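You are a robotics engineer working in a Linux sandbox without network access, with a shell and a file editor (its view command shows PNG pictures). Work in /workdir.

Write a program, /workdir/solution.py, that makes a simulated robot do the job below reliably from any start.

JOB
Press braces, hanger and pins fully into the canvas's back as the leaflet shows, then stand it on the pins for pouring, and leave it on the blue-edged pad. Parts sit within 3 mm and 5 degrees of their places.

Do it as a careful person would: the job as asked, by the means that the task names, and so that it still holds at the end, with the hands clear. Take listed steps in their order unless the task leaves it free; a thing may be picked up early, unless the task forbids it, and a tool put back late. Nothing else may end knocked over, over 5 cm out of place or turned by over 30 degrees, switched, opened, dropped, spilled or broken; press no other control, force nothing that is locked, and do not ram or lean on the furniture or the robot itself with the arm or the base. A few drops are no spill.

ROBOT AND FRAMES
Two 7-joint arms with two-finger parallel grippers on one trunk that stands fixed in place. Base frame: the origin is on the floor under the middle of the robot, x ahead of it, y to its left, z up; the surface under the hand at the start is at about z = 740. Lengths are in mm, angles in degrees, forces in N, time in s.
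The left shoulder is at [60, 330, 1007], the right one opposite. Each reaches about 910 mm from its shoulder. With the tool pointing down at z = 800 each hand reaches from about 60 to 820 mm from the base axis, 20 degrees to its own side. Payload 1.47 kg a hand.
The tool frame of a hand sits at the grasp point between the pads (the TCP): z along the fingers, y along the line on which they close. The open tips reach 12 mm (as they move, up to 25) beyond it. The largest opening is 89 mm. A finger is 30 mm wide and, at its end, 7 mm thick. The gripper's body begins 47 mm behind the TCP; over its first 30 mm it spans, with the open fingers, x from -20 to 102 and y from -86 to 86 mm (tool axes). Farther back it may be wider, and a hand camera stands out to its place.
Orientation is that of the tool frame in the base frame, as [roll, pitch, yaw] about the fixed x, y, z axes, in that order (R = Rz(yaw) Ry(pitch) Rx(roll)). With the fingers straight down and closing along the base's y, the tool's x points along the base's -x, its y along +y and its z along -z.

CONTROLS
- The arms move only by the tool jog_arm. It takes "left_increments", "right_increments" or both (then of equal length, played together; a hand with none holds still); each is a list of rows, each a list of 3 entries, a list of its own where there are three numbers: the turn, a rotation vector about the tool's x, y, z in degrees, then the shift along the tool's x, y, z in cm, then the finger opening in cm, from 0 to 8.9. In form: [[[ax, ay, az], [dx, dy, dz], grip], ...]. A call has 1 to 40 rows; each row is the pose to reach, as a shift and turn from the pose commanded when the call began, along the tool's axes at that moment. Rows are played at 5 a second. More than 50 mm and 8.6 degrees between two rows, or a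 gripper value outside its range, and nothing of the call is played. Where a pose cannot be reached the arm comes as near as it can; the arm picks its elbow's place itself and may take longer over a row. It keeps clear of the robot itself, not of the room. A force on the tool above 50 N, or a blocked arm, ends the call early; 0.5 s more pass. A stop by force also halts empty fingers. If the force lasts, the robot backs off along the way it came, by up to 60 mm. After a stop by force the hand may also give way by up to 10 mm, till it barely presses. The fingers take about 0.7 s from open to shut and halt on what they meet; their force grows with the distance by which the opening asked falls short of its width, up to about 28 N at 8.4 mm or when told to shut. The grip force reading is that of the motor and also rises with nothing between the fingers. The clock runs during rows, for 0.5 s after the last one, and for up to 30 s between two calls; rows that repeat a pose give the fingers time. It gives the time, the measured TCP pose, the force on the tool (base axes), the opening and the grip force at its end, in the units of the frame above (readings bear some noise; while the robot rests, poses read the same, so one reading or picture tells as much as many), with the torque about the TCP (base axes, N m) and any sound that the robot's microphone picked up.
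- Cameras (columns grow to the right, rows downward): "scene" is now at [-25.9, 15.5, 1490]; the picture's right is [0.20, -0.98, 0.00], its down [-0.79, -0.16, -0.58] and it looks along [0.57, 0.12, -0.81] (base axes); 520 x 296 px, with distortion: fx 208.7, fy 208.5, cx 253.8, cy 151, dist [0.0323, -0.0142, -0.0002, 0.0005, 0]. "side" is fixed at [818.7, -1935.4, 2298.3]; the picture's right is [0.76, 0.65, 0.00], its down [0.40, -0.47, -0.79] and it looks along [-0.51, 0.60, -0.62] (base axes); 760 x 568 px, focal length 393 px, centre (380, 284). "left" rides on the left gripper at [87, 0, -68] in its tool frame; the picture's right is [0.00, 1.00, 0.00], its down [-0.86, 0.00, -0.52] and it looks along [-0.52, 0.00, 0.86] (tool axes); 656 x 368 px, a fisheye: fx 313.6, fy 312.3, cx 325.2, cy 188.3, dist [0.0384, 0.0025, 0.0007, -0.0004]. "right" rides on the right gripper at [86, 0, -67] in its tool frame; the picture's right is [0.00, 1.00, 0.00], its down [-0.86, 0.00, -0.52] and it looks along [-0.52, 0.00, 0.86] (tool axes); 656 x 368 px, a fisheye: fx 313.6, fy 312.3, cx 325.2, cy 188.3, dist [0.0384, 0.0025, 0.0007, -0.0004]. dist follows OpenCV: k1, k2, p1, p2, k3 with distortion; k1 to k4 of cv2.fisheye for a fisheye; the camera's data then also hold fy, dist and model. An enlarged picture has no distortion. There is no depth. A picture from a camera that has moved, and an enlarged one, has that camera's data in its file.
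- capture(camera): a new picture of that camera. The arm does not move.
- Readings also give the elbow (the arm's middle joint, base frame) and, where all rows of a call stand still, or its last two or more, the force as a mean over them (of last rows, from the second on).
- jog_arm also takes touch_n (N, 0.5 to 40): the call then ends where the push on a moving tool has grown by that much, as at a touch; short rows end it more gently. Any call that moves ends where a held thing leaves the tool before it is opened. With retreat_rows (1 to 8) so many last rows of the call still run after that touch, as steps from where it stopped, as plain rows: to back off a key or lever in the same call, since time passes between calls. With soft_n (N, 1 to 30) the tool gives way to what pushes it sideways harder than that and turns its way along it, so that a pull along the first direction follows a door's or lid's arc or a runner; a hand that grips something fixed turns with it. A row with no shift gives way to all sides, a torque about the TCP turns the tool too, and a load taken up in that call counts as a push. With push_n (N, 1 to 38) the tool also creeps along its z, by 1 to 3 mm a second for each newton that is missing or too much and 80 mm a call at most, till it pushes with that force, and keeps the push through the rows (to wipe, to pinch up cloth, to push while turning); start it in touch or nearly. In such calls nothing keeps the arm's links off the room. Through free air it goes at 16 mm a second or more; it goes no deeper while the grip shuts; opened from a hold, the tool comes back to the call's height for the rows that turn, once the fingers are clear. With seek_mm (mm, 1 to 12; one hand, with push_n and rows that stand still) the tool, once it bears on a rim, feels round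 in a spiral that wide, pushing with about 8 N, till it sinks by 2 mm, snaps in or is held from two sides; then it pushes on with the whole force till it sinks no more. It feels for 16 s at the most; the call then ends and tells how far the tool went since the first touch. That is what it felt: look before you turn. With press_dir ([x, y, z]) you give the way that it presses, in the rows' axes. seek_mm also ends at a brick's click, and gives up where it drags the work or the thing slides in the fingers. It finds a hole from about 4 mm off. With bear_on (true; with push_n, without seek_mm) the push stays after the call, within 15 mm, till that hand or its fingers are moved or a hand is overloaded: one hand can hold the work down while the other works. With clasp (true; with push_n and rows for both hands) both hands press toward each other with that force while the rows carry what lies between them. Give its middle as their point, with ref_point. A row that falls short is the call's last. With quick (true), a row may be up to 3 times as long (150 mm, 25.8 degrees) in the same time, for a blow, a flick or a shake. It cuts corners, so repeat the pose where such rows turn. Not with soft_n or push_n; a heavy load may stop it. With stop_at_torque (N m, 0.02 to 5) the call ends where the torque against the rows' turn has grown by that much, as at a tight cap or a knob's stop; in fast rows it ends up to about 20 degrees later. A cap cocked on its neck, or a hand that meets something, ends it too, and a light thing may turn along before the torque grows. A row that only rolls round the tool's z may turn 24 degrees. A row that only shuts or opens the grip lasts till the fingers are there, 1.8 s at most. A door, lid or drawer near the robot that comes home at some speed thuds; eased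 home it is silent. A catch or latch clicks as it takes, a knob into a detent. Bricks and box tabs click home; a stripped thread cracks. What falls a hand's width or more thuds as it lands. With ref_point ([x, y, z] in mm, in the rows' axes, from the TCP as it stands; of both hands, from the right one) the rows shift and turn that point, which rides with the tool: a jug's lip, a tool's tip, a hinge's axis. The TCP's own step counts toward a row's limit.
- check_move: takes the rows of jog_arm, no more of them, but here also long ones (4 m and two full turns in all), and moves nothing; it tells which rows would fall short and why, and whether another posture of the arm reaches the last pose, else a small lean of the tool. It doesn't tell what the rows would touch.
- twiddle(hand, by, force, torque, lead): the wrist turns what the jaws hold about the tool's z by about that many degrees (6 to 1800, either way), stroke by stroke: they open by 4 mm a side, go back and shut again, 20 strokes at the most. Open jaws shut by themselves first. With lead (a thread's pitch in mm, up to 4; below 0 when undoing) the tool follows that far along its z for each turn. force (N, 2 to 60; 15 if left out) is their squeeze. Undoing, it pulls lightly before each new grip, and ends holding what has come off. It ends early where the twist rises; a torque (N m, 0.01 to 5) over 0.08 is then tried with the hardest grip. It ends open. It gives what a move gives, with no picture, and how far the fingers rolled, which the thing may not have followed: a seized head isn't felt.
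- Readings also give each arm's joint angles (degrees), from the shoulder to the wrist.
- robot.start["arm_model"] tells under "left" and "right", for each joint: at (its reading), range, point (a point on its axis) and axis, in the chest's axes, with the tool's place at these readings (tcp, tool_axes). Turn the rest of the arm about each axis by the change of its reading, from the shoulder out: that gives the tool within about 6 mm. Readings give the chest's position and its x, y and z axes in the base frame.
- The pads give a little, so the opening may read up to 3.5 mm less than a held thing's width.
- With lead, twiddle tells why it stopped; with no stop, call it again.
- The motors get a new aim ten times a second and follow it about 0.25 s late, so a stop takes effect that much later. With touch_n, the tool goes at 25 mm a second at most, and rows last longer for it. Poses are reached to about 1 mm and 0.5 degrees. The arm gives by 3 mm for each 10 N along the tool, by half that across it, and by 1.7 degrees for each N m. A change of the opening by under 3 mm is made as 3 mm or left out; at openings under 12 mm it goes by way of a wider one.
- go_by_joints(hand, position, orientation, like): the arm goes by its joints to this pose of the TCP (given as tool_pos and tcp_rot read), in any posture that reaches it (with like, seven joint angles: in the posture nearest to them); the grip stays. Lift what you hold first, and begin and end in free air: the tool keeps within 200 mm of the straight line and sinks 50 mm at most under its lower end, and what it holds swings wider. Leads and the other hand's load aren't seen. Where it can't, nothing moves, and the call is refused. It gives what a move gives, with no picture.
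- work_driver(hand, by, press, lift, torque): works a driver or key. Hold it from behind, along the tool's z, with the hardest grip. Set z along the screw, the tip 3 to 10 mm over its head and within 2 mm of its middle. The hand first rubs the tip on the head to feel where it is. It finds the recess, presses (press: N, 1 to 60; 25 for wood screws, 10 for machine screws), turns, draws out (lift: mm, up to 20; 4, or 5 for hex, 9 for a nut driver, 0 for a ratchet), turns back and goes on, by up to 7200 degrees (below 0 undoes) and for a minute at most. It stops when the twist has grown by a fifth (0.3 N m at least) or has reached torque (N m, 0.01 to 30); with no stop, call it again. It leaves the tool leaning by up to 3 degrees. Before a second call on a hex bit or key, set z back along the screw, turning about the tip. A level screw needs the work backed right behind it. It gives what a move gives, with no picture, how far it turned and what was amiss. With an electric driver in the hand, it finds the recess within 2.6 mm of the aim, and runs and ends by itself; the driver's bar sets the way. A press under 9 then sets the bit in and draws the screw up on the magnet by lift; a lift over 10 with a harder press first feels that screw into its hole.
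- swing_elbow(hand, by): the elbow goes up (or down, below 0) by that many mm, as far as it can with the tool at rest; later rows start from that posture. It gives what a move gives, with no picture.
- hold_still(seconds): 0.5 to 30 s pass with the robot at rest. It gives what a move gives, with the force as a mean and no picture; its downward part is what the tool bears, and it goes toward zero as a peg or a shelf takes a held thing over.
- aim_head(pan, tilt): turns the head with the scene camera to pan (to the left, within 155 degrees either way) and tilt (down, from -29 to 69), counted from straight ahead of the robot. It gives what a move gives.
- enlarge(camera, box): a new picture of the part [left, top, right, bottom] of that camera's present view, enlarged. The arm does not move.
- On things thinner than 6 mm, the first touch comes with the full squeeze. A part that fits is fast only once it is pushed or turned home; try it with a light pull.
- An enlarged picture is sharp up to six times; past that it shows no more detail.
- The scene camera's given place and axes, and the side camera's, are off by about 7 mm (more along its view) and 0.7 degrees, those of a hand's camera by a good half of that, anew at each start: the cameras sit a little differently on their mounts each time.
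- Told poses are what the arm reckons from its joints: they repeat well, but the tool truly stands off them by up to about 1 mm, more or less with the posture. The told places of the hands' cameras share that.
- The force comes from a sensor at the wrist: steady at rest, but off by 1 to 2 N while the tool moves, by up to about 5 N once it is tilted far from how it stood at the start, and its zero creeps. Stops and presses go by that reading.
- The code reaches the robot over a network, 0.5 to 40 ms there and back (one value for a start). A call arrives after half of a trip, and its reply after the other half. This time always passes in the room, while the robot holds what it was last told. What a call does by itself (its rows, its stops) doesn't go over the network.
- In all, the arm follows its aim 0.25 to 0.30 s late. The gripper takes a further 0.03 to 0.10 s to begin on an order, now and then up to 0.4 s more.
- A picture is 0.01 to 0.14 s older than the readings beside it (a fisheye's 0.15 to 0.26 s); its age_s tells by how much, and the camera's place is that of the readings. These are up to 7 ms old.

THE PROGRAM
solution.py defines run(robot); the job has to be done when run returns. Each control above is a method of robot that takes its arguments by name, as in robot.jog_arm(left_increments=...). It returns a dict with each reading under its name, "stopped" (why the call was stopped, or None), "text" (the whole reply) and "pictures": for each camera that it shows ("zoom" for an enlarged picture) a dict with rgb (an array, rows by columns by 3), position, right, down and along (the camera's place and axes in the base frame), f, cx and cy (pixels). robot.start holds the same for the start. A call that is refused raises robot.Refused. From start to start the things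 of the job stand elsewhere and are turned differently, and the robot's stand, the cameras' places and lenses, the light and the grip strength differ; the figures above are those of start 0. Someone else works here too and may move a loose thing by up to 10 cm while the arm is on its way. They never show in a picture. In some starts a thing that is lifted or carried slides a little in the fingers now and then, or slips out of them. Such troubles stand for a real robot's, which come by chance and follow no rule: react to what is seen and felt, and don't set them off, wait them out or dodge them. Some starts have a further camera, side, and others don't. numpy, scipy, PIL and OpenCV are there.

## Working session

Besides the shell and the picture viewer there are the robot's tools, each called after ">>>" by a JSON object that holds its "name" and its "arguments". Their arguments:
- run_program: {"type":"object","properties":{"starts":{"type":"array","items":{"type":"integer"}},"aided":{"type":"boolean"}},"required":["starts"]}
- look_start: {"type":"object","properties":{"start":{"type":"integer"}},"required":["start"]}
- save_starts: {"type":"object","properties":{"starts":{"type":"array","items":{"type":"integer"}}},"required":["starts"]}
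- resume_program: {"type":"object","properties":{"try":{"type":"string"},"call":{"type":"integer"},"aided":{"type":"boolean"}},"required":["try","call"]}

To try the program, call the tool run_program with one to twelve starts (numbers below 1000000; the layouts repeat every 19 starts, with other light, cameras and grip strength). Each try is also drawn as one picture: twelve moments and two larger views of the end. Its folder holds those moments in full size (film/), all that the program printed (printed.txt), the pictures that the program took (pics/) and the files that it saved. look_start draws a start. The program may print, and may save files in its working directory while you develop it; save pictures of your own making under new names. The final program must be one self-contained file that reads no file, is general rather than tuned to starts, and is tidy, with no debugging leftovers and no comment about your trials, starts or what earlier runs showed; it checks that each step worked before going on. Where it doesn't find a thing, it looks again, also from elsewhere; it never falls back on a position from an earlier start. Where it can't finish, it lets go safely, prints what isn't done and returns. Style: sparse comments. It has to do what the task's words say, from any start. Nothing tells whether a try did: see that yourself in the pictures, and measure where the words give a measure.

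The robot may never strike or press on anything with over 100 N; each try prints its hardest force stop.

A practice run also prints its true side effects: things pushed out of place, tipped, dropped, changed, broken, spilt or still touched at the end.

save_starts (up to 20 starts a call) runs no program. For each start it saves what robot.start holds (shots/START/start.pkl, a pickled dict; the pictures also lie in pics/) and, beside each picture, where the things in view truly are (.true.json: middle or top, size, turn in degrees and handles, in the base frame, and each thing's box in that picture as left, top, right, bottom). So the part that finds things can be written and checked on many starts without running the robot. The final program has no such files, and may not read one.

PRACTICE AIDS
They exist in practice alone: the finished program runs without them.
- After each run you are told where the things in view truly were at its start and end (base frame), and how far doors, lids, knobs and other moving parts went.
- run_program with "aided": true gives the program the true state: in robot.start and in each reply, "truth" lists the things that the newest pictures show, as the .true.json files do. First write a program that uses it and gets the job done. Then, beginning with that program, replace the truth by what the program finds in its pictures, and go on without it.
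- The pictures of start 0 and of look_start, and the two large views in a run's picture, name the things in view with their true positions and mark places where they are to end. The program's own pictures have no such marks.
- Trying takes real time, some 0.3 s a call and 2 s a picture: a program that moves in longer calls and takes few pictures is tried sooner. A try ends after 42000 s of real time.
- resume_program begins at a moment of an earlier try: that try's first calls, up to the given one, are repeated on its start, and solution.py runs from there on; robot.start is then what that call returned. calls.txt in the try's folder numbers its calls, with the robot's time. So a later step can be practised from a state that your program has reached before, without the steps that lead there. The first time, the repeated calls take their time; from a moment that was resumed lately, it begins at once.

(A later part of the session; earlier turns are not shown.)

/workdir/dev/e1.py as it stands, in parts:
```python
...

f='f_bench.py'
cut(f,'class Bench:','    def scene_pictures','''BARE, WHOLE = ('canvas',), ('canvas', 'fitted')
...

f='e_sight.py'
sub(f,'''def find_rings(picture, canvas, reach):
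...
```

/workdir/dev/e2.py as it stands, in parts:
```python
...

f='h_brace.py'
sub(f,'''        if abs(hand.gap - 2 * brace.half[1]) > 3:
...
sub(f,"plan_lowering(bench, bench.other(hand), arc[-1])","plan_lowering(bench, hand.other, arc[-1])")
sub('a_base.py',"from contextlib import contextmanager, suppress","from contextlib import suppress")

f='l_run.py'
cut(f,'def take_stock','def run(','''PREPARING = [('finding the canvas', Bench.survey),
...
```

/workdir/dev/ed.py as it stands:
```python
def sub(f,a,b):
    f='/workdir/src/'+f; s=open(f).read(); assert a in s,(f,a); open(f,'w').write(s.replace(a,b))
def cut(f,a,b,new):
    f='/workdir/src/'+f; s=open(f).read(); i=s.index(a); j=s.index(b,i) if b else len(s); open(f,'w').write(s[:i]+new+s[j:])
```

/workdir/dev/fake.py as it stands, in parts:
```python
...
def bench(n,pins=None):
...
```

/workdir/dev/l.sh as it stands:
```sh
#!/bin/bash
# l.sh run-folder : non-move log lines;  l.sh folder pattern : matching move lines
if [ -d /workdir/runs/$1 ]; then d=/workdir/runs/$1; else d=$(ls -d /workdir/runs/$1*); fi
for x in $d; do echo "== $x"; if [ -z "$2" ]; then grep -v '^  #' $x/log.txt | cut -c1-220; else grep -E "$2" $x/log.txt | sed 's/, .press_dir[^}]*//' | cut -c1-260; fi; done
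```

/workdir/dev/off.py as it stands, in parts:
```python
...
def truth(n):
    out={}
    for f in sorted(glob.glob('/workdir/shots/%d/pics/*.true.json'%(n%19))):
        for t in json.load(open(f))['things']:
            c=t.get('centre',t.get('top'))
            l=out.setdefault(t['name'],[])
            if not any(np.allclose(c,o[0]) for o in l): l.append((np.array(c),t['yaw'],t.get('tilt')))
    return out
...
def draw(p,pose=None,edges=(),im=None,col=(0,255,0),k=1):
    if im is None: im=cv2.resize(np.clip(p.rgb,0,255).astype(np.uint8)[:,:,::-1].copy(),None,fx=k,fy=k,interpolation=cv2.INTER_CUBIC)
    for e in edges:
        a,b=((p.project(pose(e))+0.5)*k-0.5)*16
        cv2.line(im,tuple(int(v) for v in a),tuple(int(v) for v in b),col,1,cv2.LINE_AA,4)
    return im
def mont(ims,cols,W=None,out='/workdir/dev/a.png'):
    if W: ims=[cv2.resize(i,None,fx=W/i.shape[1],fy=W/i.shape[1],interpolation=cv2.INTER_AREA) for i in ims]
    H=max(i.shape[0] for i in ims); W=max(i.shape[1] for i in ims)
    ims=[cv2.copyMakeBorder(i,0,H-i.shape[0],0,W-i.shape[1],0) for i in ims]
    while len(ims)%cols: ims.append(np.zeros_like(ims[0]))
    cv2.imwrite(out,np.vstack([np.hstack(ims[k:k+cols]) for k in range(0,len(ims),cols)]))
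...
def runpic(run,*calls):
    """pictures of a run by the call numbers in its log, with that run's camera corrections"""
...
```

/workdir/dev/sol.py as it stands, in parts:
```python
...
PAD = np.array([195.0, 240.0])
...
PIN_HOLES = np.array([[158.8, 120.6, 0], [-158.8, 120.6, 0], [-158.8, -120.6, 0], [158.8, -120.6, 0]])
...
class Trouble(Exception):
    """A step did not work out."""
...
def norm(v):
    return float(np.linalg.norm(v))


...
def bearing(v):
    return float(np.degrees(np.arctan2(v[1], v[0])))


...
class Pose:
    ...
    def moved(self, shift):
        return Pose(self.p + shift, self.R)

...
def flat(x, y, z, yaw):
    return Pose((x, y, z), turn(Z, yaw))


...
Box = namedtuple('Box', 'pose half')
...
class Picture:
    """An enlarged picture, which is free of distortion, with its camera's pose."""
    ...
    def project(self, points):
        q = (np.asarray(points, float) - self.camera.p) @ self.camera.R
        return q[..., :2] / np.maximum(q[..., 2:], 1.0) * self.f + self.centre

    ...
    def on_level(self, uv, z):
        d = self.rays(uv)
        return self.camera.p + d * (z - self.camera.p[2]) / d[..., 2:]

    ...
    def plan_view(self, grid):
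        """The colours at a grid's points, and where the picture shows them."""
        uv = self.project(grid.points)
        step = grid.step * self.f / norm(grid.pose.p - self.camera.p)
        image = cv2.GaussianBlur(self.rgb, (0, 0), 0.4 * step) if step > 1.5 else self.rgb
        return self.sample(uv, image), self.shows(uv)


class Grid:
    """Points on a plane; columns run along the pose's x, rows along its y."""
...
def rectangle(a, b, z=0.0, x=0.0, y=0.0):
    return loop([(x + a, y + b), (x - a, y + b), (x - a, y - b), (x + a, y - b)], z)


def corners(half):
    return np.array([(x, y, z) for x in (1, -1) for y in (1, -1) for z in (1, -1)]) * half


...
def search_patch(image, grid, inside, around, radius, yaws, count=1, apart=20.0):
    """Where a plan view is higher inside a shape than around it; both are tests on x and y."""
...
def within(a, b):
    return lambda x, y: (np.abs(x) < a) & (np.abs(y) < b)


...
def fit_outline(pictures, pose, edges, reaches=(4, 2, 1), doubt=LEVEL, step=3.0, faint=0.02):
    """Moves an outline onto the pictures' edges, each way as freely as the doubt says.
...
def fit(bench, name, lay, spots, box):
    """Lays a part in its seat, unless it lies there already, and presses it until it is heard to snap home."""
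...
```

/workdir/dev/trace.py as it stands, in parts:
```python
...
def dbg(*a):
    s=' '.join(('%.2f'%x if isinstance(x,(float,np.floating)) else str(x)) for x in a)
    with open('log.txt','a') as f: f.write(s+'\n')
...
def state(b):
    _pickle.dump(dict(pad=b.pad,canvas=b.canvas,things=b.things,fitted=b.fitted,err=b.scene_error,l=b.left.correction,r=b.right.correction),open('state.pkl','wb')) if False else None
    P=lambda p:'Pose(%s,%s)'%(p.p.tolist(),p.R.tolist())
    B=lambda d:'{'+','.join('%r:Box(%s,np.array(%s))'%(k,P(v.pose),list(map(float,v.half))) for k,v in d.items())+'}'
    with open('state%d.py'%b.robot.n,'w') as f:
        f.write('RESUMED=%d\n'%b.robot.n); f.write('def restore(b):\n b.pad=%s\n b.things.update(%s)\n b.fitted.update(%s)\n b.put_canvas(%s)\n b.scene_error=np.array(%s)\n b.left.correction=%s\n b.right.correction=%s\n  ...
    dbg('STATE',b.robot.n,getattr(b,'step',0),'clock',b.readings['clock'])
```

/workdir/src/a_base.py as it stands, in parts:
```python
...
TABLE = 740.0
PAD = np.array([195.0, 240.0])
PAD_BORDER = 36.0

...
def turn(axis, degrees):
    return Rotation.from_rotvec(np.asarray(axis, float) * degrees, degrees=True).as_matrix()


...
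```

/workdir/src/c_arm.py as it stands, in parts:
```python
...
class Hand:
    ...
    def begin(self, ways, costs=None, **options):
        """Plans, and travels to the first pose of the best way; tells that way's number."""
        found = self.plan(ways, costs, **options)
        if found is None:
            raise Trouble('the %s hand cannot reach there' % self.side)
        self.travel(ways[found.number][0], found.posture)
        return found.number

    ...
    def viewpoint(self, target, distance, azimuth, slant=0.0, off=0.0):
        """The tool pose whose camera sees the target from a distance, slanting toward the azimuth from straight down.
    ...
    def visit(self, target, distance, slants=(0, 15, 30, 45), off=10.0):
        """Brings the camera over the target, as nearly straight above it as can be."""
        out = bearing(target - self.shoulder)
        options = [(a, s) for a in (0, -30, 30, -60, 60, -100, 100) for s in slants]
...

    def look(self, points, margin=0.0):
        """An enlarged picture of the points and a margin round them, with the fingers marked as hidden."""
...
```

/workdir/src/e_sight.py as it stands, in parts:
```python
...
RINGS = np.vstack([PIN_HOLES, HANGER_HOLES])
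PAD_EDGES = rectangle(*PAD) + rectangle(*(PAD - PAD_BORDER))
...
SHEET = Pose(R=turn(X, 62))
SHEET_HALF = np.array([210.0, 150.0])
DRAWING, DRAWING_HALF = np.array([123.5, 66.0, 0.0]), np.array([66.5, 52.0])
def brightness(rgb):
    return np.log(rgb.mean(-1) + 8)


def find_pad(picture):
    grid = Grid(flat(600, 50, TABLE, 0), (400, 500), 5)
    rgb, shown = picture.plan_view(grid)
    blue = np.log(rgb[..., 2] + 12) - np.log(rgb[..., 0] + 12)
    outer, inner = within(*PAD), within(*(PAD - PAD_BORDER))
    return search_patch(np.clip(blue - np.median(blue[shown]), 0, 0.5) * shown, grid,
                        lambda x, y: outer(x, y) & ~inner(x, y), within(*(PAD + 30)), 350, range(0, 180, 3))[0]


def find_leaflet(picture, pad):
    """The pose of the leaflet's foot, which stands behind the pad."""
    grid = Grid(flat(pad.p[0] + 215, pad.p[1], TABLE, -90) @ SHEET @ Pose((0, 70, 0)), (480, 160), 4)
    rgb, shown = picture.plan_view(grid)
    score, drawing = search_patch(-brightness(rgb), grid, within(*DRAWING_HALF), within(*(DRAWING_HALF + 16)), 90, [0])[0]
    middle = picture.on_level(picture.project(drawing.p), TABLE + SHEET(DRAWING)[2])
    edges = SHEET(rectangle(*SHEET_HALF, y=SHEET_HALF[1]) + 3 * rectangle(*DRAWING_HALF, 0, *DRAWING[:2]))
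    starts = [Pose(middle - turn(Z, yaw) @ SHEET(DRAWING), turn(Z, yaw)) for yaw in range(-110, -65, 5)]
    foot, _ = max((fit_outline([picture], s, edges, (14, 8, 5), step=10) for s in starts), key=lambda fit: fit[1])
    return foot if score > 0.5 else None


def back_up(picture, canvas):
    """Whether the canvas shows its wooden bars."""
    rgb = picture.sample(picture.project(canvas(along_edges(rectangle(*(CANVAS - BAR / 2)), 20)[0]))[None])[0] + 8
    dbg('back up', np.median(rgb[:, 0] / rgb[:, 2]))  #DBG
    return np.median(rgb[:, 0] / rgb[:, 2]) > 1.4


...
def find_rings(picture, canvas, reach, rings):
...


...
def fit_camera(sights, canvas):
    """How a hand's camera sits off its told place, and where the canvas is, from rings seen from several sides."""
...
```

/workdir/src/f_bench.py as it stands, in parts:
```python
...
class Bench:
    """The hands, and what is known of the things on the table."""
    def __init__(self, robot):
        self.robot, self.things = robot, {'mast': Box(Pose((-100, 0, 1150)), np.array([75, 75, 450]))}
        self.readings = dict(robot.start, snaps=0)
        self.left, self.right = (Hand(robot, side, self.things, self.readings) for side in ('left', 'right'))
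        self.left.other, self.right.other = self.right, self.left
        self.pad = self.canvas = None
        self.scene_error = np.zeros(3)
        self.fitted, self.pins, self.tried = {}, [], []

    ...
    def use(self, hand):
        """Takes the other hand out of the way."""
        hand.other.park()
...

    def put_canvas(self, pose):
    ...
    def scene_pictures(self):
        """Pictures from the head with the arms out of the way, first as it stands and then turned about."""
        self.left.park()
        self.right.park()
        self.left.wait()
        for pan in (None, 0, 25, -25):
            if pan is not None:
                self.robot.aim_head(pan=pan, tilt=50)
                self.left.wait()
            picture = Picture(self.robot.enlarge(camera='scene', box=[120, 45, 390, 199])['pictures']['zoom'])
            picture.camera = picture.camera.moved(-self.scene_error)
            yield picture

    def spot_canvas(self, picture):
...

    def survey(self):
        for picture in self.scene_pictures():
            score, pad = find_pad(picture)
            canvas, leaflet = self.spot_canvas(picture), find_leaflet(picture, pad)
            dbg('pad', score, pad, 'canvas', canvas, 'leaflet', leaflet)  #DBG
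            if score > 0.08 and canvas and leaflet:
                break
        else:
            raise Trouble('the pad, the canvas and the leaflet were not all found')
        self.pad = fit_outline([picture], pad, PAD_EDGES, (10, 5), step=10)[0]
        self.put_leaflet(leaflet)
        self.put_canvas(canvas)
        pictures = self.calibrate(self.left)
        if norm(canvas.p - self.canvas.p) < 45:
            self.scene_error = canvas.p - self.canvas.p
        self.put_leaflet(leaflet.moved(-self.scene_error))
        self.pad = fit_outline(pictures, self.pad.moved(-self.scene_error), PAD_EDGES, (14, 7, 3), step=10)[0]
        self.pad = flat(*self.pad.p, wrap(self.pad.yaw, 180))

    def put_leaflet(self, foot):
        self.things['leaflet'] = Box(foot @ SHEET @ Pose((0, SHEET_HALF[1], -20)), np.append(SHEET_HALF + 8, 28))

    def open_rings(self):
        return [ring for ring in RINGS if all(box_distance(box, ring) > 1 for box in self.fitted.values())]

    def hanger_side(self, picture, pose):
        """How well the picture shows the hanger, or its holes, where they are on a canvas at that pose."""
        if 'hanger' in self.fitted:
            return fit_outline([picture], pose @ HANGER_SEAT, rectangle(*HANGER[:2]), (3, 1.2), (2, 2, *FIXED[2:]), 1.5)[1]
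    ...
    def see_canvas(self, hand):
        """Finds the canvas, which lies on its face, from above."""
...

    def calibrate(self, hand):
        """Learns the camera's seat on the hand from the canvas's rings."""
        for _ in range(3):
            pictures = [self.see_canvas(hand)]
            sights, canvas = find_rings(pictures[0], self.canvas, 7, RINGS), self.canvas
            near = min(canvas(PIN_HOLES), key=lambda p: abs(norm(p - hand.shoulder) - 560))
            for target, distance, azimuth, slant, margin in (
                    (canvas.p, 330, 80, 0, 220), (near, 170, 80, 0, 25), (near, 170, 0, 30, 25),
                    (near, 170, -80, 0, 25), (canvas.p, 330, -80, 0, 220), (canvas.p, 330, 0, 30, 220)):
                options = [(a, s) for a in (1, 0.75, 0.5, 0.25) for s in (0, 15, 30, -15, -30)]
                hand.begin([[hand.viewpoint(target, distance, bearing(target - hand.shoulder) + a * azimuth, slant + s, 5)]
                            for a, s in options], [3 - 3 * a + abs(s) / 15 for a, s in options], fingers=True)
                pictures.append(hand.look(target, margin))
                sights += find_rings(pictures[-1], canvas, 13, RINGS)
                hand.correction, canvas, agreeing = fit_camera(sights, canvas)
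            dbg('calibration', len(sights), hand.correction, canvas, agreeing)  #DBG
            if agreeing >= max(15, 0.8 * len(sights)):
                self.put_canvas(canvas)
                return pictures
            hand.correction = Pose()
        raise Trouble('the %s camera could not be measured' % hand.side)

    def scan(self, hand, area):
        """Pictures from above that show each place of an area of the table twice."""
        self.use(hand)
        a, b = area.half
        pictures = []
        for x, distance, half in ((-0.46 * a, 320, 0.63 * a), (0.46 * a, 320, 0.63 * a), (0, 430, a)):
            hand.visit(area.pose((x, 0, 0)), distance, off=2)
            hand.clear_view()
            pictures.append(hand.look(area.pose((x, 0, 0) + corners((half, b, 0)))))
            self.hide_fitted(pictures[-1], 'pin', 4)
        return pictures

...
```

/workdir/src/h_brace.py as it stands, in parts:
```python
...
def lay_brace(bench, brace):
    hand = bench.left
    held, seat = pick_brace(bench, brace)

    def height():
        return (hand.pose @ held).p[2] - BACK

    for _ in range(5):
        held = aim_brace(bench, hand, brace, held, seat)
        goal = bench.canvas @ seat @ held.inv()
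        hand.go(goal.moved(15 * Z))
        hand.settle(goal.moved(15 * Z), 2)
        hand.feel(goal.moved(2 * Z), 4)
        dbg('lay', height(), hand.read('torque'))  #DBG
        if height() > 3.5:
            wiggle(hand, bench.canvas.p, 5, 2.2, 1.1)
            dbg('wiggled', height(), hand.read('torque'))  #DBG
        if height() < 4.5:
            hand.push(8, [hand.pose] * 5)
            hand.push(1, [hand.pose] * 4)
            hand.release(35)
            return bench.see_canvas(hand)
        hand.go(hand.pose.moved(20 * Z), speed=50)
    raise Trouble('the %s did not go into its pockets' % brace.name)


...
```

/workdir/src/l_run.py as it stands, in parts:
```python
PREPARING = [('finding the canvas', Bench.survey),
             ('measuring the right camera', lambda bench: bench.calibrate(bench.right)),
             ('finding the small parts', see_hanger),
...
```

```bash
cd /workdir/dev; cat > /tmp/e.py <<'E'
from ed import *
sub('e_sight.py','''    return search_patch(np.clip(blue - np.median(blue[shown]), 0, 0.5) * shown, grid,
                        lambda x, y: outer(x, y) & ~inner(x, y), within(*(PAD + 30)), 350, range(0, 180, 3))[0]
''','''    score, pad = search_patch(np.clip(blue - np.median(blue[shown]), 0, 0.5) * shown, grid,
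                              lambda x, y: outer(x, y) & ~inner(x, y), within(*(PAD + 30)), 350, range(-45, 45, 3))[0]
    dbg('pad', score, pad, fit_outline([picture], pad, PAD_EDGES, (10, 5, 3), step=10))  #DBG
    return fit_outline([picture], pad, PAD_EDGES, (10, 5, 3), step=10)[0] if score > 0.06 else None
''')
sub('e_sight.py','''    foot, _ = max((fit_outline([picture], s, edges, (14, 8, 5), step=10) for s in starts), key=lambda fit: fit[1])
''','''    foot, share = max((fit_outline([picture], s, edges, (14, 8, 5, 3), step=10) for s in starts), key=lambda fit: fit[1])
    dbg('leaflet', score, foot, share)  #DBG
''')
sub('e_sight.py',"foot, share = max((fit_outline([picture], s, edges, (14, 8, 5, 3), step=10) for s in starts), key=lambda fit: fit[1])\n    dbg('leaflet', score, foot, share)",
 "foot, _ = max((fit_outline([picture], s, edges, (14, 8, 5, 3), step=10) for s in starts), key=lambda fit: fit[1])\n    dbg('leaflet', score, foot, _)")
cut('f_bench.py','    def survey(self):','    def open_rings(','''    def survey(self):
        """Finds the pad, the canvas and the leaflet roughly, with the head's camera."""
        for picture in self.scene_pictures():
            self.pad, canvas = find_pad(picture), self.spot_canvas(picture)
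            leaflet = self.pad and find_leaflet(picture, self.pad)
            if canvas and leaflet:
                self.put_leaflet(leaflet)
                return self.put_canvas(canvas)
        raise Trouble('the pad, the canvas and the leaflet were not all found')

    def see_pad(self):
        """Finds the pad and the leaflet finely, with a hand's camera."""
        hand = self.use(self.left)
        for distance in (460, 420, 500):
            hand.visit(self.pad.p, distance, off=0)
            pad = find_pad(hand.look(self.pad(corners(np.append(PAD + 50, 0)))))
            sheet = self.things['leaflet'].pose
            hand.visit(sheet((40, -50, 0)), distance, slants=(40, 30, 50), off=0)
            leaflet = pad and find_leaflet(hand.look(sheet(corners(np.append(SHEET_HALF + 40, 0)))), pad)
            if leaflet:
                self.pad = pad
                return self.put_leaflet(leaflet)
        raise Trouble('the pad and the leaflet were not found')

    def put_leaflet(self, foot):
        self.things['leaflet'] = Box(foot @ SHEET @ Pose((0, SHEET_HALF[1], -20)), np.append(SHEET_HALF + 5, 25))

''')
sub('f_bench.py','''        self.scene_error = np.zeros(3)
''','')
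sub('f_bench.py','''            picture = Picture(self.robot.enlarge(camera='scene', box=[120, 45, 390, 199])['pictures']['zoom'])
            picture.camera = picture.camera.moved(-self.scene_error)
            yield picture
''','''            yield Picture(self.robot.enlarge(camera='scene', box=[120, 45, 390, 199])['pictures']['zoom'])
''')
cut('f_bench.py','    def calibrate(self, hand):','    def scan(','''    def calibrate(self, hand):
        """Learns the camera's seat on the hand from the canvas's rings."""
        hand.correction = Pose()
        sights, canvas = find_rings(self.see_canvas(hand), self.canvas, 7, RINGS), self.canvas
        near = min(canvas(PIN_HOLES), key=lambda p: abs(norm(p - hand.shoulder) - 560))
        for target, distance, azimuth, slant, margin in (
                (canvas.p, 330, 80, 0, 220), (near, 170, 80, 0, 25), (near, 170, 0, 30, 25),
                (near, 170, -80, 0, 25), (canvas.p, 330, -80, 0, 220), (canvas.p, 330, 0, 30, 220)):
            options = list(product((1, 0.75, 0.5, 0.25), (0, 15, 30, -15, -30)))
            hand.begin([[hand.viewpoint(target, distance, bearing(target - hand.shoulder) + a * azimuth, slant + s, 5)]
                        for a, s in options], [3 - 3 * a + abs(s) / 15 for a, s in options], fingers=True)
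            sights += find_rings(hand.look(target, margin), canvas, 13, RINGS)
            hand.correction, canvas, agreeing = fit_camera(sights, canvas)
        dbg('calibration', len(sights), hand.correction, canvas, agreeing)  #DBG
        if agreeing < max(15, 0.8 * len(sights)):
            raise Trouble('the pictures of the %s camera do not agree' % hand.side)
        self.put_canvas(canvas)

''')
sub('l_run.py',"""             ('measuring the right camera',""","""             ('measuring the left camera', lambda bench: bench.calibrate(bench.left)),
             ('finding the pad', Bench.see_pad),
             ('measuring the right camera',""")
sub('h_brace.py','''        if height() > 3.5:
            wiggle''','''        if height() > 2.6:
            wiggle''')
E
./py /tmp/e.py; sed -i "s/\\\\n b.scene_error=np.array(%s)//; s/b.scene_error.tolist(),//; /_pickle.dump/d" trace.py; grep -n "scene_error" trace.py ../src/*; sed -n 1,40p ../src/f_bench.py | grep -n pad
cat > /tmp/exp.py <<'E'
STEPS=STEPS[:3]
E
python3 build.py /tmp/exp.py
```

```text
12:        self.pad = self.canvas = None
```

>>> {"name": "run_program", "arguments": {"starts": [6,13,16,9,10,0], "aided": true}}

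```text
start 6: the program ran to its end; ended at 69 s after 58 calls; force stops 0; side effects: none; picture: runs/035_start6/film.png
truly, at the start (base frame, mm): blue-edged pad top [705.0, 70.0, 740.0], turned -90.0 degrees; pouring canvas middle [665.0, 78.0, 749.0], turned 93.0 degrees; long brace middle [656.0, 422.0, 765.0], turned -2.0 degrees; short brace middle [654.0, 366.0, 765.0], turned -92.0 degrees; sawtooth hanger middle [810.0, -212.0, 746.0], turned 138.0 degrees; red push pin middle [527.0, -307.0, 750.0], turned -163.0 degrees; red push pin middle [650.0, -161.0, 750.0], turned 79.0 degrees; red push pin middle [593.0, -332.0, 750.0], turned -85.0 degrees; red push pin middle [572.0, -243.0, 750.0], turned -151.0 degrees; pin block middle [677.0, -234.0, 750.0], turned -93.0 degrees; brace rest middle [655.0, 394.0, 750.0], turned -92.0 degrees
truly, at the end (base frame, mm): blue-edged pad top [705.0, 70.0, 740.0], turned -90.0 degrees; pouring canvas middle [665.0, 78.0, 749.0], turned 93.0 degrees; long brace middle [656.0, 422.0, 765.0], turned -2.0 degrees; short brace middle [654.0, 366.0, 765.0], turned -92.0 degrees; sawtooth hanger middle [810.0, -212.0, 746.0], turned 138.0 degrees; red push pin middle [527.0, -307.0, 750.0], turned -163.0 degrees; red push pin middle [650.0, -161.0, 750.0], turned 79.0 degrees; red push pin middle [593.0, -332.0, 750.0], turned -85.0 degrees; red push pin middle [572.0, -243.0, 750.0], turned -151.0 degrees
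The canvas stands on its pins on the pad.

start 13: the program ran to its end; ended at 70 s after 55 calls; force stops 0; side effects: none; picture: runs/035_start13/film.png
truly, at the start (base frame, mm): blue-edged pad top [605.0, 120.0, 740.0], turned -90.0 degrees; pouring canvas middle [594.0, 154.0, 749.0], turned -91.0 degrees; long brace middle [581.0, 501.0, 765.0], turned 5.0 degrees; short brace middle [586.0, 445.0, 765.0], turned -85.0 degrees; sawtooth hanger middle [712.0, -190.0, 746.0], turned 86.0 degrees; red push pin middle [441.0, -162.0, 750.0], turned -126.0 degrees; red push pin middle [623.0, -98.0, 750.0], turned -73.0 degrees; red push pin middle [437.0, -195.0, 750.0], turned -162.0 degrees; red push pin middle [605.0, -224.0, 770.0], turned 170.0 degrees; pin block middle [590.0, -169.0, 750.0], turned -85.0 degrees; brace rest middle [583.0, 473.0, 750.0], turned -85.0 degrees; leaflet middle [885.0, -18.0, 873.0], turned -81.0 degrees
truly, at the end (base frame, mm): blue-edged pad top [605.0, 120.0, 740.0], turned -90.0 degrees; pouring canvas middle [594.0, 154.0, 749.0], turned -91.0 degrees; long brace middle [581.0, 501.0, 765.0], turned 5.0 degrees; short brace middle [586.0, 445.0, 765.0], turned -85.0 degrees; sawtooth hanger middle [712.0, -190.0, 746.0], turned 86.0 degrees; red push pin middle [441.0, -162.0, 750.0], turned -126.0 degrees; red push pin middle [623.0, -98.0, 750.0], turned -73.0 degrees; red push pin middle [437.0, -195.0, 750.0], turned -162.0 degrees; red push pin middle [605.0, -224.0, 770.0], turned 170.0 degrees; brace rest middle [583.0, 473.0, 750.0], turned -85.0 degrees
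The canvas stands on its pins on the pad.

start 16: the program ran to its end; ended at 68 s after 56 calls; force stops 0; side effects: none; picture: runs/035_start16/film.png
truly, at the start (base frame, mm): blue-edged pad top [555.0, 20.0, 740.0], turned -90.0 degrees; pouring canvas middle [582.0, 75.0, 749.0], turned -94.0 degrees; long brace middle [496.0, 398.0, 765.0], turned 12.0 degrees; short brace middle [507.0, 343.0, 765.0], turned -78.0 degrees; sawtooth hanger middle [776.0, -264.0, 746.0], turned -3.0 degrees; red push pin middle [557.0, -363.0, 750.0], turned 109.0 degrees; red push pin middle [438.0, -310.0, 770.0], turned -1.0 degrees; red push pin middle [401.0, -302.0, 750.0], turned 73.0 degrees; red push pin middle [651.0, -244.0, 750.0], turned 150.0 degrees; pin block middle [530.0, -295.0, 750.0], turned -90.0 degrees; brace rest middle [501.0, 370.0, 750.0], turned -78.0 degrees
truly, at the end (base frame, mm): blue-edged pad top [555.0, 20.0, 740.0], turned -90.0 degrees; pouring canvas middle [582.0, 75.0, 749.0], turned -94.0 degrees; long brace middle [496.0, 398.0, 765.0], turned 12.0 degrees; short brace middle [507.0, 343.0, 765.0], turned -78.0 degrees; sawtooth hanger middle [776.0, -264.0, 746.0], turned -3.0 degrees; red push pin middle [557.0, -363.0, 750.0], turned 109.0 degrees; red push pin middle [438.0, -310.0, 770.0], turned -1.0 degrees; red push pin middle [401.0, -302.0, 750.0], turned 73.0 degrees; red push pin middle [651.0, -244.0, 750.0], turned 150.0 degrees; brace rest middle [501.0, 370.0, 750.0], turned -78.0 degrees; pin block middle [530.0, -295.0, 750.0], turned -90.0 degrees
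The canvas stands on its pins on the pad.

start 9: the program ran to its end; ended at 71 s after 57 calls; force stops 0; side effects: none; picture: runs/035_start9/film.png
truly, at the start (base frame, mm): blue-edged pad top [505.0, 20.0, 740.0], turned -90.0 degrees; pouring canvas middle [497.0, 46.0, 749.0], turned 97.0 degrees; long brace middle [550.0, 371.0, 765.0], turned -13.0 degrees; short brace middle [538.0, 316.0, 765.0], turned -103.0 degrees; sawtooth hanger middle [340.0, -419.0, 746.0], turned -1.0 degrees; red push pin middle [590.0, -350.0, 750.0], turned -176.0 degrees; red push pin middle [628.0, -291.0, 750.0], turned -139.0 degrees; red push pin middle [369.0, -319.0, 750.0], turned 178.0 degrees; red push pin middle [421.0, -427.0, 750.0], turned -91.0 degrees; brace rest middle [544.0, 344.0, 750.0], turned -103.0 degrees; pin block middle [480.0, -295.0, 750.0], turned -90.0 degrees; leaflet middle [792.0, 77.0, 873.0], turned -90.0 degrees
truly, at the end (base frame, mm): blue-edged pad top [505.0, 20.0, 740.0], turned -90.0 degrees; pouring canvas middle [497.0, 46.0, 749.0], turned 97.0 degrees; long brace middle [550.0, 371.0, 765.0], turned -13.0 degrees; short brace middle [538.0, 316.0, 765.0], turned -103.0 degrees; sawtooth hanger middle [340.0, -419.0, 746.0], turned -1.0 degrees; red push pin middle [590.0, -350.0, 750.0], turned -176.0 degrees; red push pin middle [628.0, -291.0, 750.0], turned -139.0 degrees; red push pin middle [369.0, -319.0, 750.0], turned 178.0 degrees; red push pin middle [421.0, -427.0, 750.0], turned -91.0 degrees; pin block middle [480.0, -295.0, 750.0], turned -90.0 degrees; brace rest middle [544.0, 344.0, 750.0], turned -103.0 degrees
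The canvas stands on its pins on the pad.

start 10: the program ran to its end; ended at 77 s after 61 calls; force stops 0; side effects: none; picture: runs/035_start10/film.png
truly, at the start (base frame, mm): blue-edged pad top [705.0, -30.0, 740.0], turned -90.0 degrees; pouring canvas middle [692.0, 13.0, 749.0], turned -93.0 degrees; long brace middle [643.0, 341.0, 765.0], turned -8.0 degrees; short brace middle [635.0, 286.0, 765.0], turned -98.0 degrees; sawtooth hanger middle [559.0, -430.0, 746.0], turned -57.0 degrees; red push pin middle [821.0, -363.0, 750.0], turned -32.0 degrees; red push pin middle [655.0, -488.0, 750.0], turned -24.0 degrees; red push pin middle [779.0, -418.0, 750.0], turned -5.0 degrees; red push pin middle [549.0, -325.0, 750.0], turned -151.0 degrees; pin block middle [692.0, -334.0, 750.0], turned -99.0 degrees; brace rest middle [639.0, 313.0, 750.0], turned -98.0 degrees
truly, at the end (base frame, mm): blue-edged pad top [705.0, -30.0, 740.0], turned -90.0 degrees; pouring canvas middle [692.0, 13.0, 749.0], turned -93.0 degrees; long brace middle [643.0, 341.0, 765.0], turned -8.0 degrees; short brace middle [635.0, 286.0, 765.0], turned -98.0 degrees; sawtooth hanger middle [559.0, -430.0, 746.0], turned -57.0 degrees; red push pin middle [821.0, -363.0, 750.0], turned -32.0 degrees; red push pin middle [655.0, -488.0, 750.0], turned -24.0 degrees; red push pin middle [779.0, -418.0, 750.0], turned -5.0 degrees; red push pin middle [549.0, -325.0, 750.0], turned -151.0 degrees
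The canvas stands on its pins on the pad.

start 0: the program ran to its end; ended at 64 s after 55 calls; force stops 0; side effects: none; picture: runs/035_start0/film.png
truly, at the start (base frame, mm): blue-edged pad top [555.0, 170.0, 740.0], turned -90.0 degrees; pouring canvas middle [537.0, 176.0, 749.0], turned 12.0 degrees; long brace middle [556.0, 511.0, 765.0], turned 17.0 degrees; short brace middle [572.0, 457.0, 765.0], turned -73.0 degrees; sawtooth hanger middle [658.0, -286.0, 746.0], turned 73.0 degrees; red push pin middle [465.0, -203.0, 750.0], turned -89.0 degrees; red push pin middle [653.0, -155.0, 750.0], turned -53.0 degrees; red push pin middle [625.0, -220.0, 750.0], turned -75.0 degrees; red push pin middle [493.0, -286.0, 750.0], turned -97.0 degrees; pin block middle [548.0, -138.0, 750.0], turned -97.0 degrees; brace rest middle [564.0, 484.0, 750.0], turned -73.0 degrees; leaflet middle [884.0, 271.0, 873.0], turned -85.0 degrees
truly, at the end (base frame, mm): blue-edged pad top [555.0, 170.0, 740.0], turned -90.0 degrees; pouring canvas middle [537.0, 176.0, 749.0], turned 12.0 degrees; long brace middle [556.0, 511.0, 765.0], turned 17.0 degrees; short brace middle [572.0, 457.0, 765.0], turned -73.0 degrees; sawtooth hanger middle [658.0, -286.0, 746.0], turned 73.0 degrees; red push pin middle [465.0, -203.0, 750.0], turned -89.0 degrees; red push pin middle [653.0, -155.0, 750.0], turned -53.0 degrees; red push pin middle [625.0, -220.0, 750.0], turned -75.0 degrees; red push pin middle [493.0, -286.0, 750.0], turned -97.0 degrees; brace rest middle [564.0, 484.0, 750.0], turned -73.0 degrees
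The canvas stands on its pins on the pad.
```

```bash
cd /workdir; dev/l.sh 035 '^(pad|leaflet|calib|TROUBLE)' | cut -c1-150; cd dev; cat > /tmp/t.py <<'E'
from off import *
import re
ims=[]
for n in (6,13,10):
    run='035_start%d'%n
    calls=[int(re.findall(r'#(\d+) pic',l)[0]) for l in open('/workdir/runs/%s/log.txt'%run) if ' pic ' in l][-2:]
    a,b=runpic(run,*calls); sol.dbg=lambda*a:None
    pad=find_pad(a); foot=find_leaflet(b,pad)
    ims+=[draw(a,pad,PAD_EDGES),draw(b,foot,SHEET(rectangle(*SHEET_HALF, y=SHEET_HALF[1]) + rectangle(*DRAWING_HALF, 0, *DRAWING[:2])))]
mont([ims[k] for k in (0,2,4,1,3,5)],3,520)
E
./py /tmp/t.py
```

```text
== /workdir/runs/035_start0
pad 0.22 <[575. 170. 740.] [ 0.  0. -3.]> (<[575.3 169.8 740. ] [ 0.  -0.  -1.3]>, 0.2669701273381059)
leaflet 1.24 <[817.5 263.8 740. ] [ -0.    0.  -85.2]> 0.91
calibration 23 <[ 0.7 -0.7  2.1] [-0.1 -0.3 -0. ]> <[536.5 175.4 758. ] [ 0.  -0.  11.7]> 23
pad 0.22 <[560. 165. 740.] [0. 0. 0.]> (<[559.9 168.7 740. ] [-0.   0.  -0.1]>, 0.42977886421534955)
leaflet 1.07 <[790.1 260.5 740. ] [ -0.    0.  -84.8]> 0.70
== /workdir/runs/035_start10
pad 0.26 <[700. -20. 740.] [0. 0. 0.]> (<[703.  -22.9 740. ] [-0. -0. -0.]>, 0.423298799508775)
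leaflet 1.19 <[899.8  45.7 740. ] [  0.   0. -97.]> 0.80
calibration 22 <[ 1.3 -4.1 -4.3] [0.5 0.  0.2]> <[691.1  12.7 758. ] [ -0.   -0.  -93.6]> 22
pad 0.22 <[705. -30. 740.] [0. 0. 0.]> (<[703.7 -30.5 740. ] [-0.   0.  -0.2]>, 0.4690051336505122)
leaflet 0.86 <[901.6  36.1 740. ] [ -0.    0.  -96.5]> 0.67
== /workdir/runs/035_start13
pad 0.26 <[605. 130. 740.] [0. 0. 0.]> (<[607.3 127.4 740. ] [-0.   0.  -0.1]>, 0.5186361155976202)
leaflet 1.17 <[790.2 -20.4 740. ] [ -0.    0.  -82.4]> 0.51
calibration 21 <[ 1.2 -0.2 -1.4] [0.  0.3 0. ]> <[594.  154.1 758. ] [ -0.    0.  -91.1]> 21
pad 0.22 <[605. 120. 740.] [0. 0. 0.]> (<[605.1 119.7 740. ] [-0.   0.   0.1]>, 0.4381240927523846)
leaflet 1.04 <[791.1 -37.3 740. ] [ -0.   -0.  -80.9]> 0.63
== /workdir/runs/035_start16
pad 0.21 <[540.  10. 740.] [0. 0. 0.]> (<[538.8  10.7 740. ] [-0.  -0.  -1.1]>, 0.3862970986559219)
leaflet 1.23 <[739.8  91.8 740. ] [ -0.    0.  -89.3]> 0.79
calibration 23 <[-1.5  0.6  4.4] [-0.1 -0.1 -0.4]> <[582.4  75.8 758. ] [  0.   -0.  -93.5]> 23
pad 0.23 <[555.  15. 740.] [0. 0. 0.]> (<[554.8  17.2 740. ] [0. 0. 0.]>, 0.3746637813945472)
leaflet 1.13 <[753.3  94.6 740. ] [ -0.   -0.  -88.2]> 0.65
== /workdir/runs/035_start6
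pad 0.23 <[715.  60. 740.] [0. 0. 3.]> (<[714.6  56.1 740. ] [-0.  -0.   4.4]>, 0.24435408816718707)
leaflet 1.08 <[911.  127.9 740. ] [  0.    0.  -97.1]> 0.68
calibration 20 <[ 0.6 -0.9 -5. ] [-0.   0.3  0.3]> <[665.1  77.6 758. ] [ 0.  -0.  92.6]> 20
pad 0.14 <[700.  65. 740.] [0. 0. 3.]> (<[702.5  62.4 740. ] [-0.  -0.   2.6]>, 0.31165353924192907)
leaflet 0.77 <[883.  294.6 740. ] [  0.    0.  -95.8]> 0.36
== /workdir/runs/035_start9
pad 0.31 <[490.  20. 740.] [0. 0. 0.]> (<[490.1  18.7 740. ] [-0.   0.   0.6]>, 0.4171224410790199)
leaflet 1.21 <[677.8  78.9 740. ] [ -0.    0.  -89.2]> 0.77
calibration 21 <[ -1.2   4.9 -10.1] [0.5 0.1 0.2]> <[496.3  46.3 758. ] [-0.  -0.  96.8]> 21
pad 0.26 <[505.  15. 740.] [0. 0. 0.]> (<[502.2  19.7 740. ] [-0.   0.   0.2]>, 0.4830150646618695)
leaflet 1.03 <[692.7  72.5 740. ] [ -0.   -0.  -88.5]> 0.62
```

View /workdir/dev/a.png

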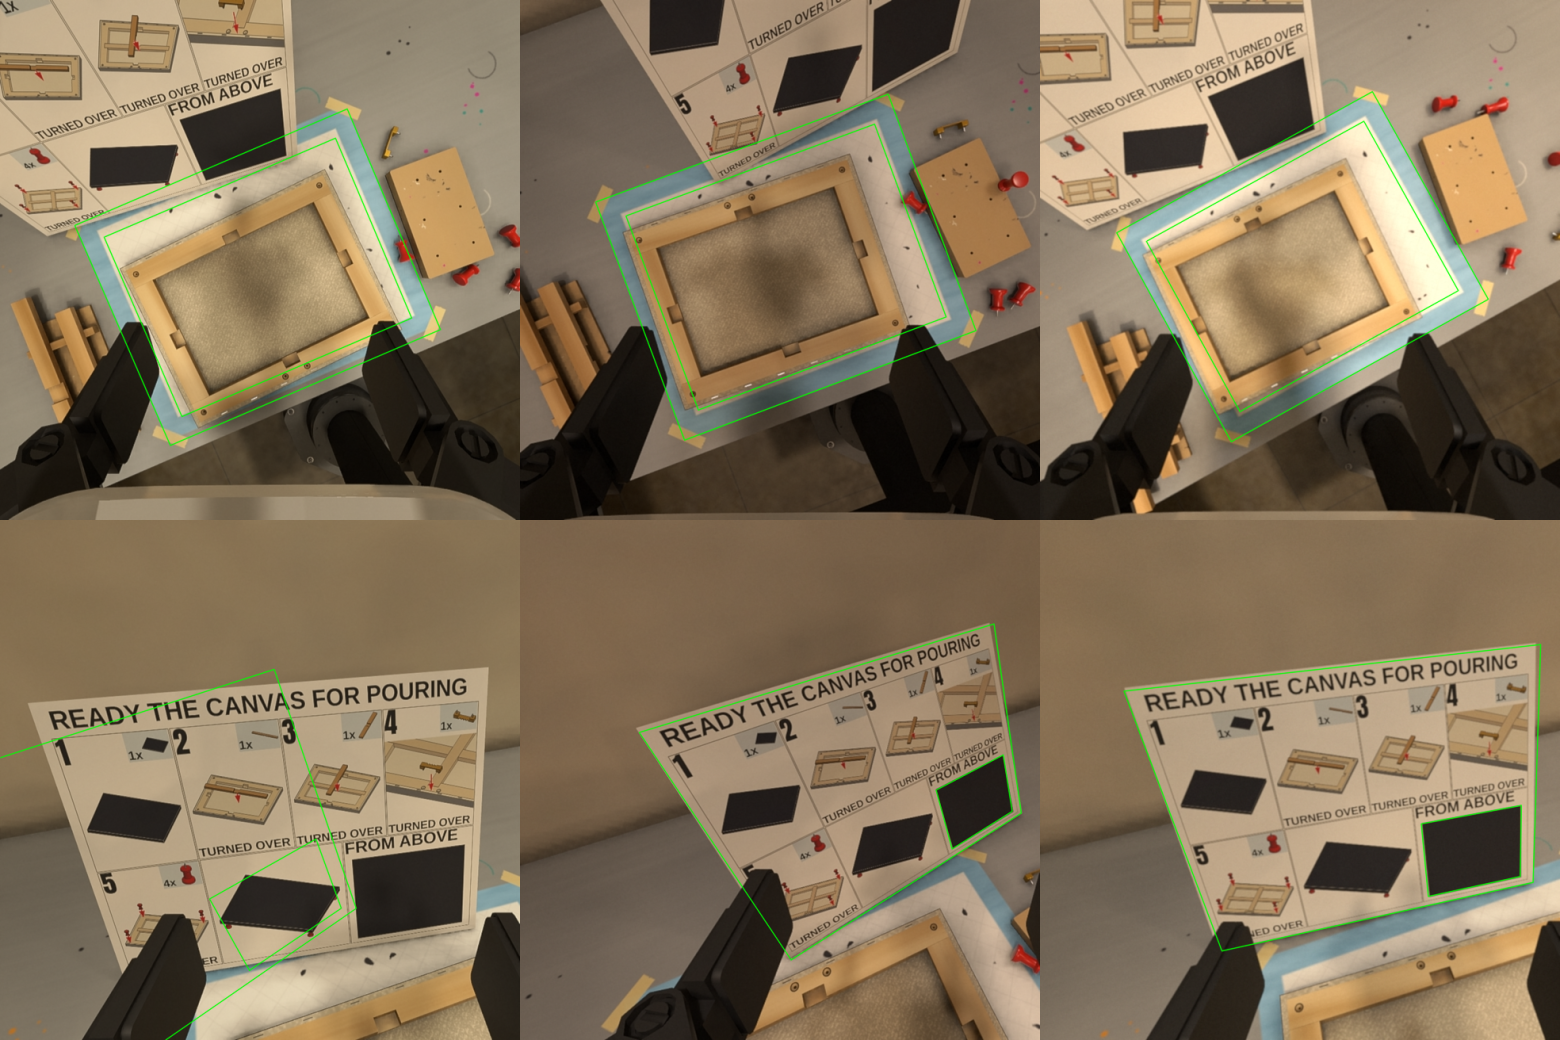

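```bash
cd /workdir/dev; cat > /tmp/t.py <<'E'
from off import *
import re
for n in (6,13,10,9,0,16):
    run='035_start%d'%n
    calls=[int(re.findall(r'#(\d+) pic',l)[0]) for l in open('/workdir/runs/%s/log.txt'%run) if ' pic ' in l][-2:]
    a,b=runpic(run,*calls)
    g=Grid(flat(*truth(n)['blue-edged pad'][0][0],0),(260,300),1); rgb,sh=a.plan_view(g)
    blue=np.log(rgb[...,2]+12)-np.log(rgb[...,0]+12)
    out=[]
    for prof,ax in ((np.percentile(blue[120:-120],80,axis=0),g.x[0]),(np.percentile(blue[:,120:-120],80,axis=1),g.y[:,0])):
        m=prof>(prof.max()+np.median(prof))/2
        out.append(ax[np.flatnonzero(np.diff(m))]+0.5)
    print(n,out)
E
./py /tmp/t.py
```

```text
6 [array([-196.5, -184.5,  164.5,  173.5]), array([-241.5, -210.5,  208.5,  240.5])]
13 [array([-195.5, -164.5,  164.5,  195.5]), array([-240.5, -209.5,  218.5,  240.5])]
10 [array([-197.5, -166.5,  163.5,  195.5]), array([-241.5, -209.5,  223.5,  240.5])]
9 [array([-196.5, -166.5,  163.5,  192.5]), array([-241.5, -210.5,  209.5,  239.5])]
0 [array([-196.5, -183.5,  163.5,  194.5]), array([-241.5, -211.5,  209.5,  238.5])]
16 [array([-195.5, -165.5,  165.5,  196.5]), array([-241.5, -209.5])]
```

```bash
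cd /workdir/dev; cat > /tmp/e.py <<'E'
from ed import *
sub('a_base.py','PAD_BORDER = 36.0','PAD_BORDER = 30.0')
cut('e_sight.py','def find_leaflet(','def back_up(','''def find_leaflet(picture, pad):
    """The pose of the leaflet's foot, which stands behind the pad."""
    edges, fits = SHEET(rectangle(*SHEET_HALF, y=SHEET_HALF[1]) + 3 * rectangle(*DRAWING_HALF, 0, *DRAWING[:2])), []
    for behind in (170, 240):
        grid = Grid(flat(pad.p[0] + behind, pad.p[1], TABLE, -90) @ SHEET @ Pose((0, 70, 0)), (480, 160), 4)
        dark = -brightness(picture.plan_view(grid)[0])
        for score, drawing in search_patch(dark, grid, within(*DRAWING_HALF), within(*(DRAWING_HALF + 16)), 90, [0], 2, 100):
            middle = picture.on_level(picture.project(drawing.p), TABLE + SHEET(DRAWING)[2])
            starts = [Pose(middle - turn(Z, yaw) @ SHEET(DRAWING), turn(Z, yaw)) for yaw in range(-110, -65, 5)]
            fits += [fit_outline([picture], start, edges, (14, 8, 5), step=10) for start in starts if score > 0.5]
    foot, share = max(fits, key=lambda fit: fit[1], default=(None, 0))
    dbg('leaflet', foot, share)  #DBG
    return foot if share > 0.45 else None


''')
E
./py /tmp/e.py; python3 build.py; cat > /tmp/t.py <<'E'
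from off import *
import re
for n in (6,13,10,9,0,16):
    run='035_start%d'%n
    calls=[int(re.findall(r'#(\d+) pic',l)[0]) for l in open('/workdir/runs/%s/log.txt'%run) if ' pic ' in l]
    s,a,b=runpic(run,calls[0],*calls[-2:]); T=truth(n)
    print(n,T['blue-edged pad'][0][0],T.get('leaflet'))
    t=time.time(); pad=find_pad(s); foot=find_leaflet(s,pad)
    pad=find_pad(a); foot=find_leaflet(b,pad); print(time.time()-t)
E
./py /tmp/t.py | cut -c1-150
```

```text
6 [705.  70. 740.] None
pad 0.25977766513824463 <[720.  60. 740.] [0. 0. 0.]> (<[724.6  54.6 740. ] [-0.   0.  -0.8]>, 0.4974654320584591)
leaflet <[910.9 128.4 740. ] [  0.    0.  -97.2]> 0.8335191178837124
pad 0.19909602403640747 <[700.  70. 740.] [0. 0. 0.]> (<[704.6  69.3 740. ] [ 0.  -0.  -0.1]>, 0.6146117959507298)
leaflet <[876.5 142.  740. ] [ -0.   -0.  -97.8]> 0.738425662467707
1.3649828433990479
13 [605. 120. 740.] [(array([885., -18., 873.]), -81.0, 0)]
pad 0.2874257564544678 <[605. 135. 740.] [0. 0. 0.]> (<[607.  134.3 740. ] [ 0.   0.  -0.1]>, 0.507378011086691)
leaflet <[778.7 -22.9 740. ] [  0.    0.  -77.7]> 0.6489082613478051
pad 0.2889551520347595 <[605. 120. 740.] [0. 0. 0.]> (<[605.1 120.  740. ] [-0.  -0.   0.1]>, 0.6946160385634355)
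leaflet <[790.7 -36.1 740. ] [ -0.   -0.  -80.9]> 0.7343496959370222
1.164045810699463
10 [705. -30. 740.] None
pad 0.28747063875198364 <[700. -20. 740.] [0. 0. 0.]> (<[702.  -22.2 740. ] [0. 0. 0.]>, 0.6473273376676705)
leaflet <[899.8  45.7 740. ] [ -0.   0. -97.]> 0.9122872605683233
pad 0.298194944858551 <[700. -30. 740.] [0. 0. 0.]> (<[703.6 -30.7 740. ] [ 0.   0.  -0.2]>, 0.7276574423051829)
leaflet <[901.6  36.3 740. ] [ -0.    0.  -96.6]> 0.7885194329374785
1.1944026947021484
9 [505.  20. 740.] [(array([792.,  77., 873.]), -90.0, 0)]
pad 0.33642399311065674 <[490.  20. 740.] [0. 0. 0.]> (<[485.7  21.2 740. ] [-0.   0.   1.4]>, 0.6102613414198664)
leaflet <[677.9  79.  740. ] [ -0.    0.  -89.2]> 0.8777095796796517
pad 0.33925363421440125 <[505.  20. 740.] [0. 0. 0.]> (<[503.9  19.1 740. ] [0. 0. 0.]>, 0.756400763193374)
leaflet <[692.4  72.1 740. ] [ -0.   -0.  -88.2]> 0.7253460295682156
1.1587543487548828
0 [555. 170. 740.] [(array([884., 271., 873.]), -85.0, 0)]
pad 0.25477224588394165 <[575. 170. 740.] [0. 0. 0.]> (<[576.7 170.3 740. ] [ 0.  -0.  -0.1]>, 0.4476040344787884)
leaflet <[817.4 263.8 740. ] [ -0.    0.  -85.2]> 0.954970874605215
pad 0.2771122455596924 <[555. 170. 740.] [0. 0. 0.]> (<[553.6 168.6 740. ] [-0.   0.  -0.1]>, 0.7549241125709261)
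leaflet <[789.7 260.4 740. ] [ -0.    0.  -84.8]> 0.7799656149095235
1.196976661682129
16 [555.  20. 740.] None
pad 0.23708036541938782 <[540.  10. 740.] [0. 0. 0.]> (<[541.5  13.4 740. ] [0.  0.  0.1]>, 0.6420294115905137)
leaflet <[739.8  91.7 740. ] [ -0.    0.  -89.2]> 0.8953335980120503
pad 0.2743871212005615 <[555.  20. 740.] [0. 0. 0.]> (<[554.7  20.  740. ] [-0.  -0.   0.2]>, 0.7674047058061978)
leaflet <[760.   96.2 740. ] [ -0.   -0.  -91.2]> 0.7521608438419768
1.1987395286560059
```

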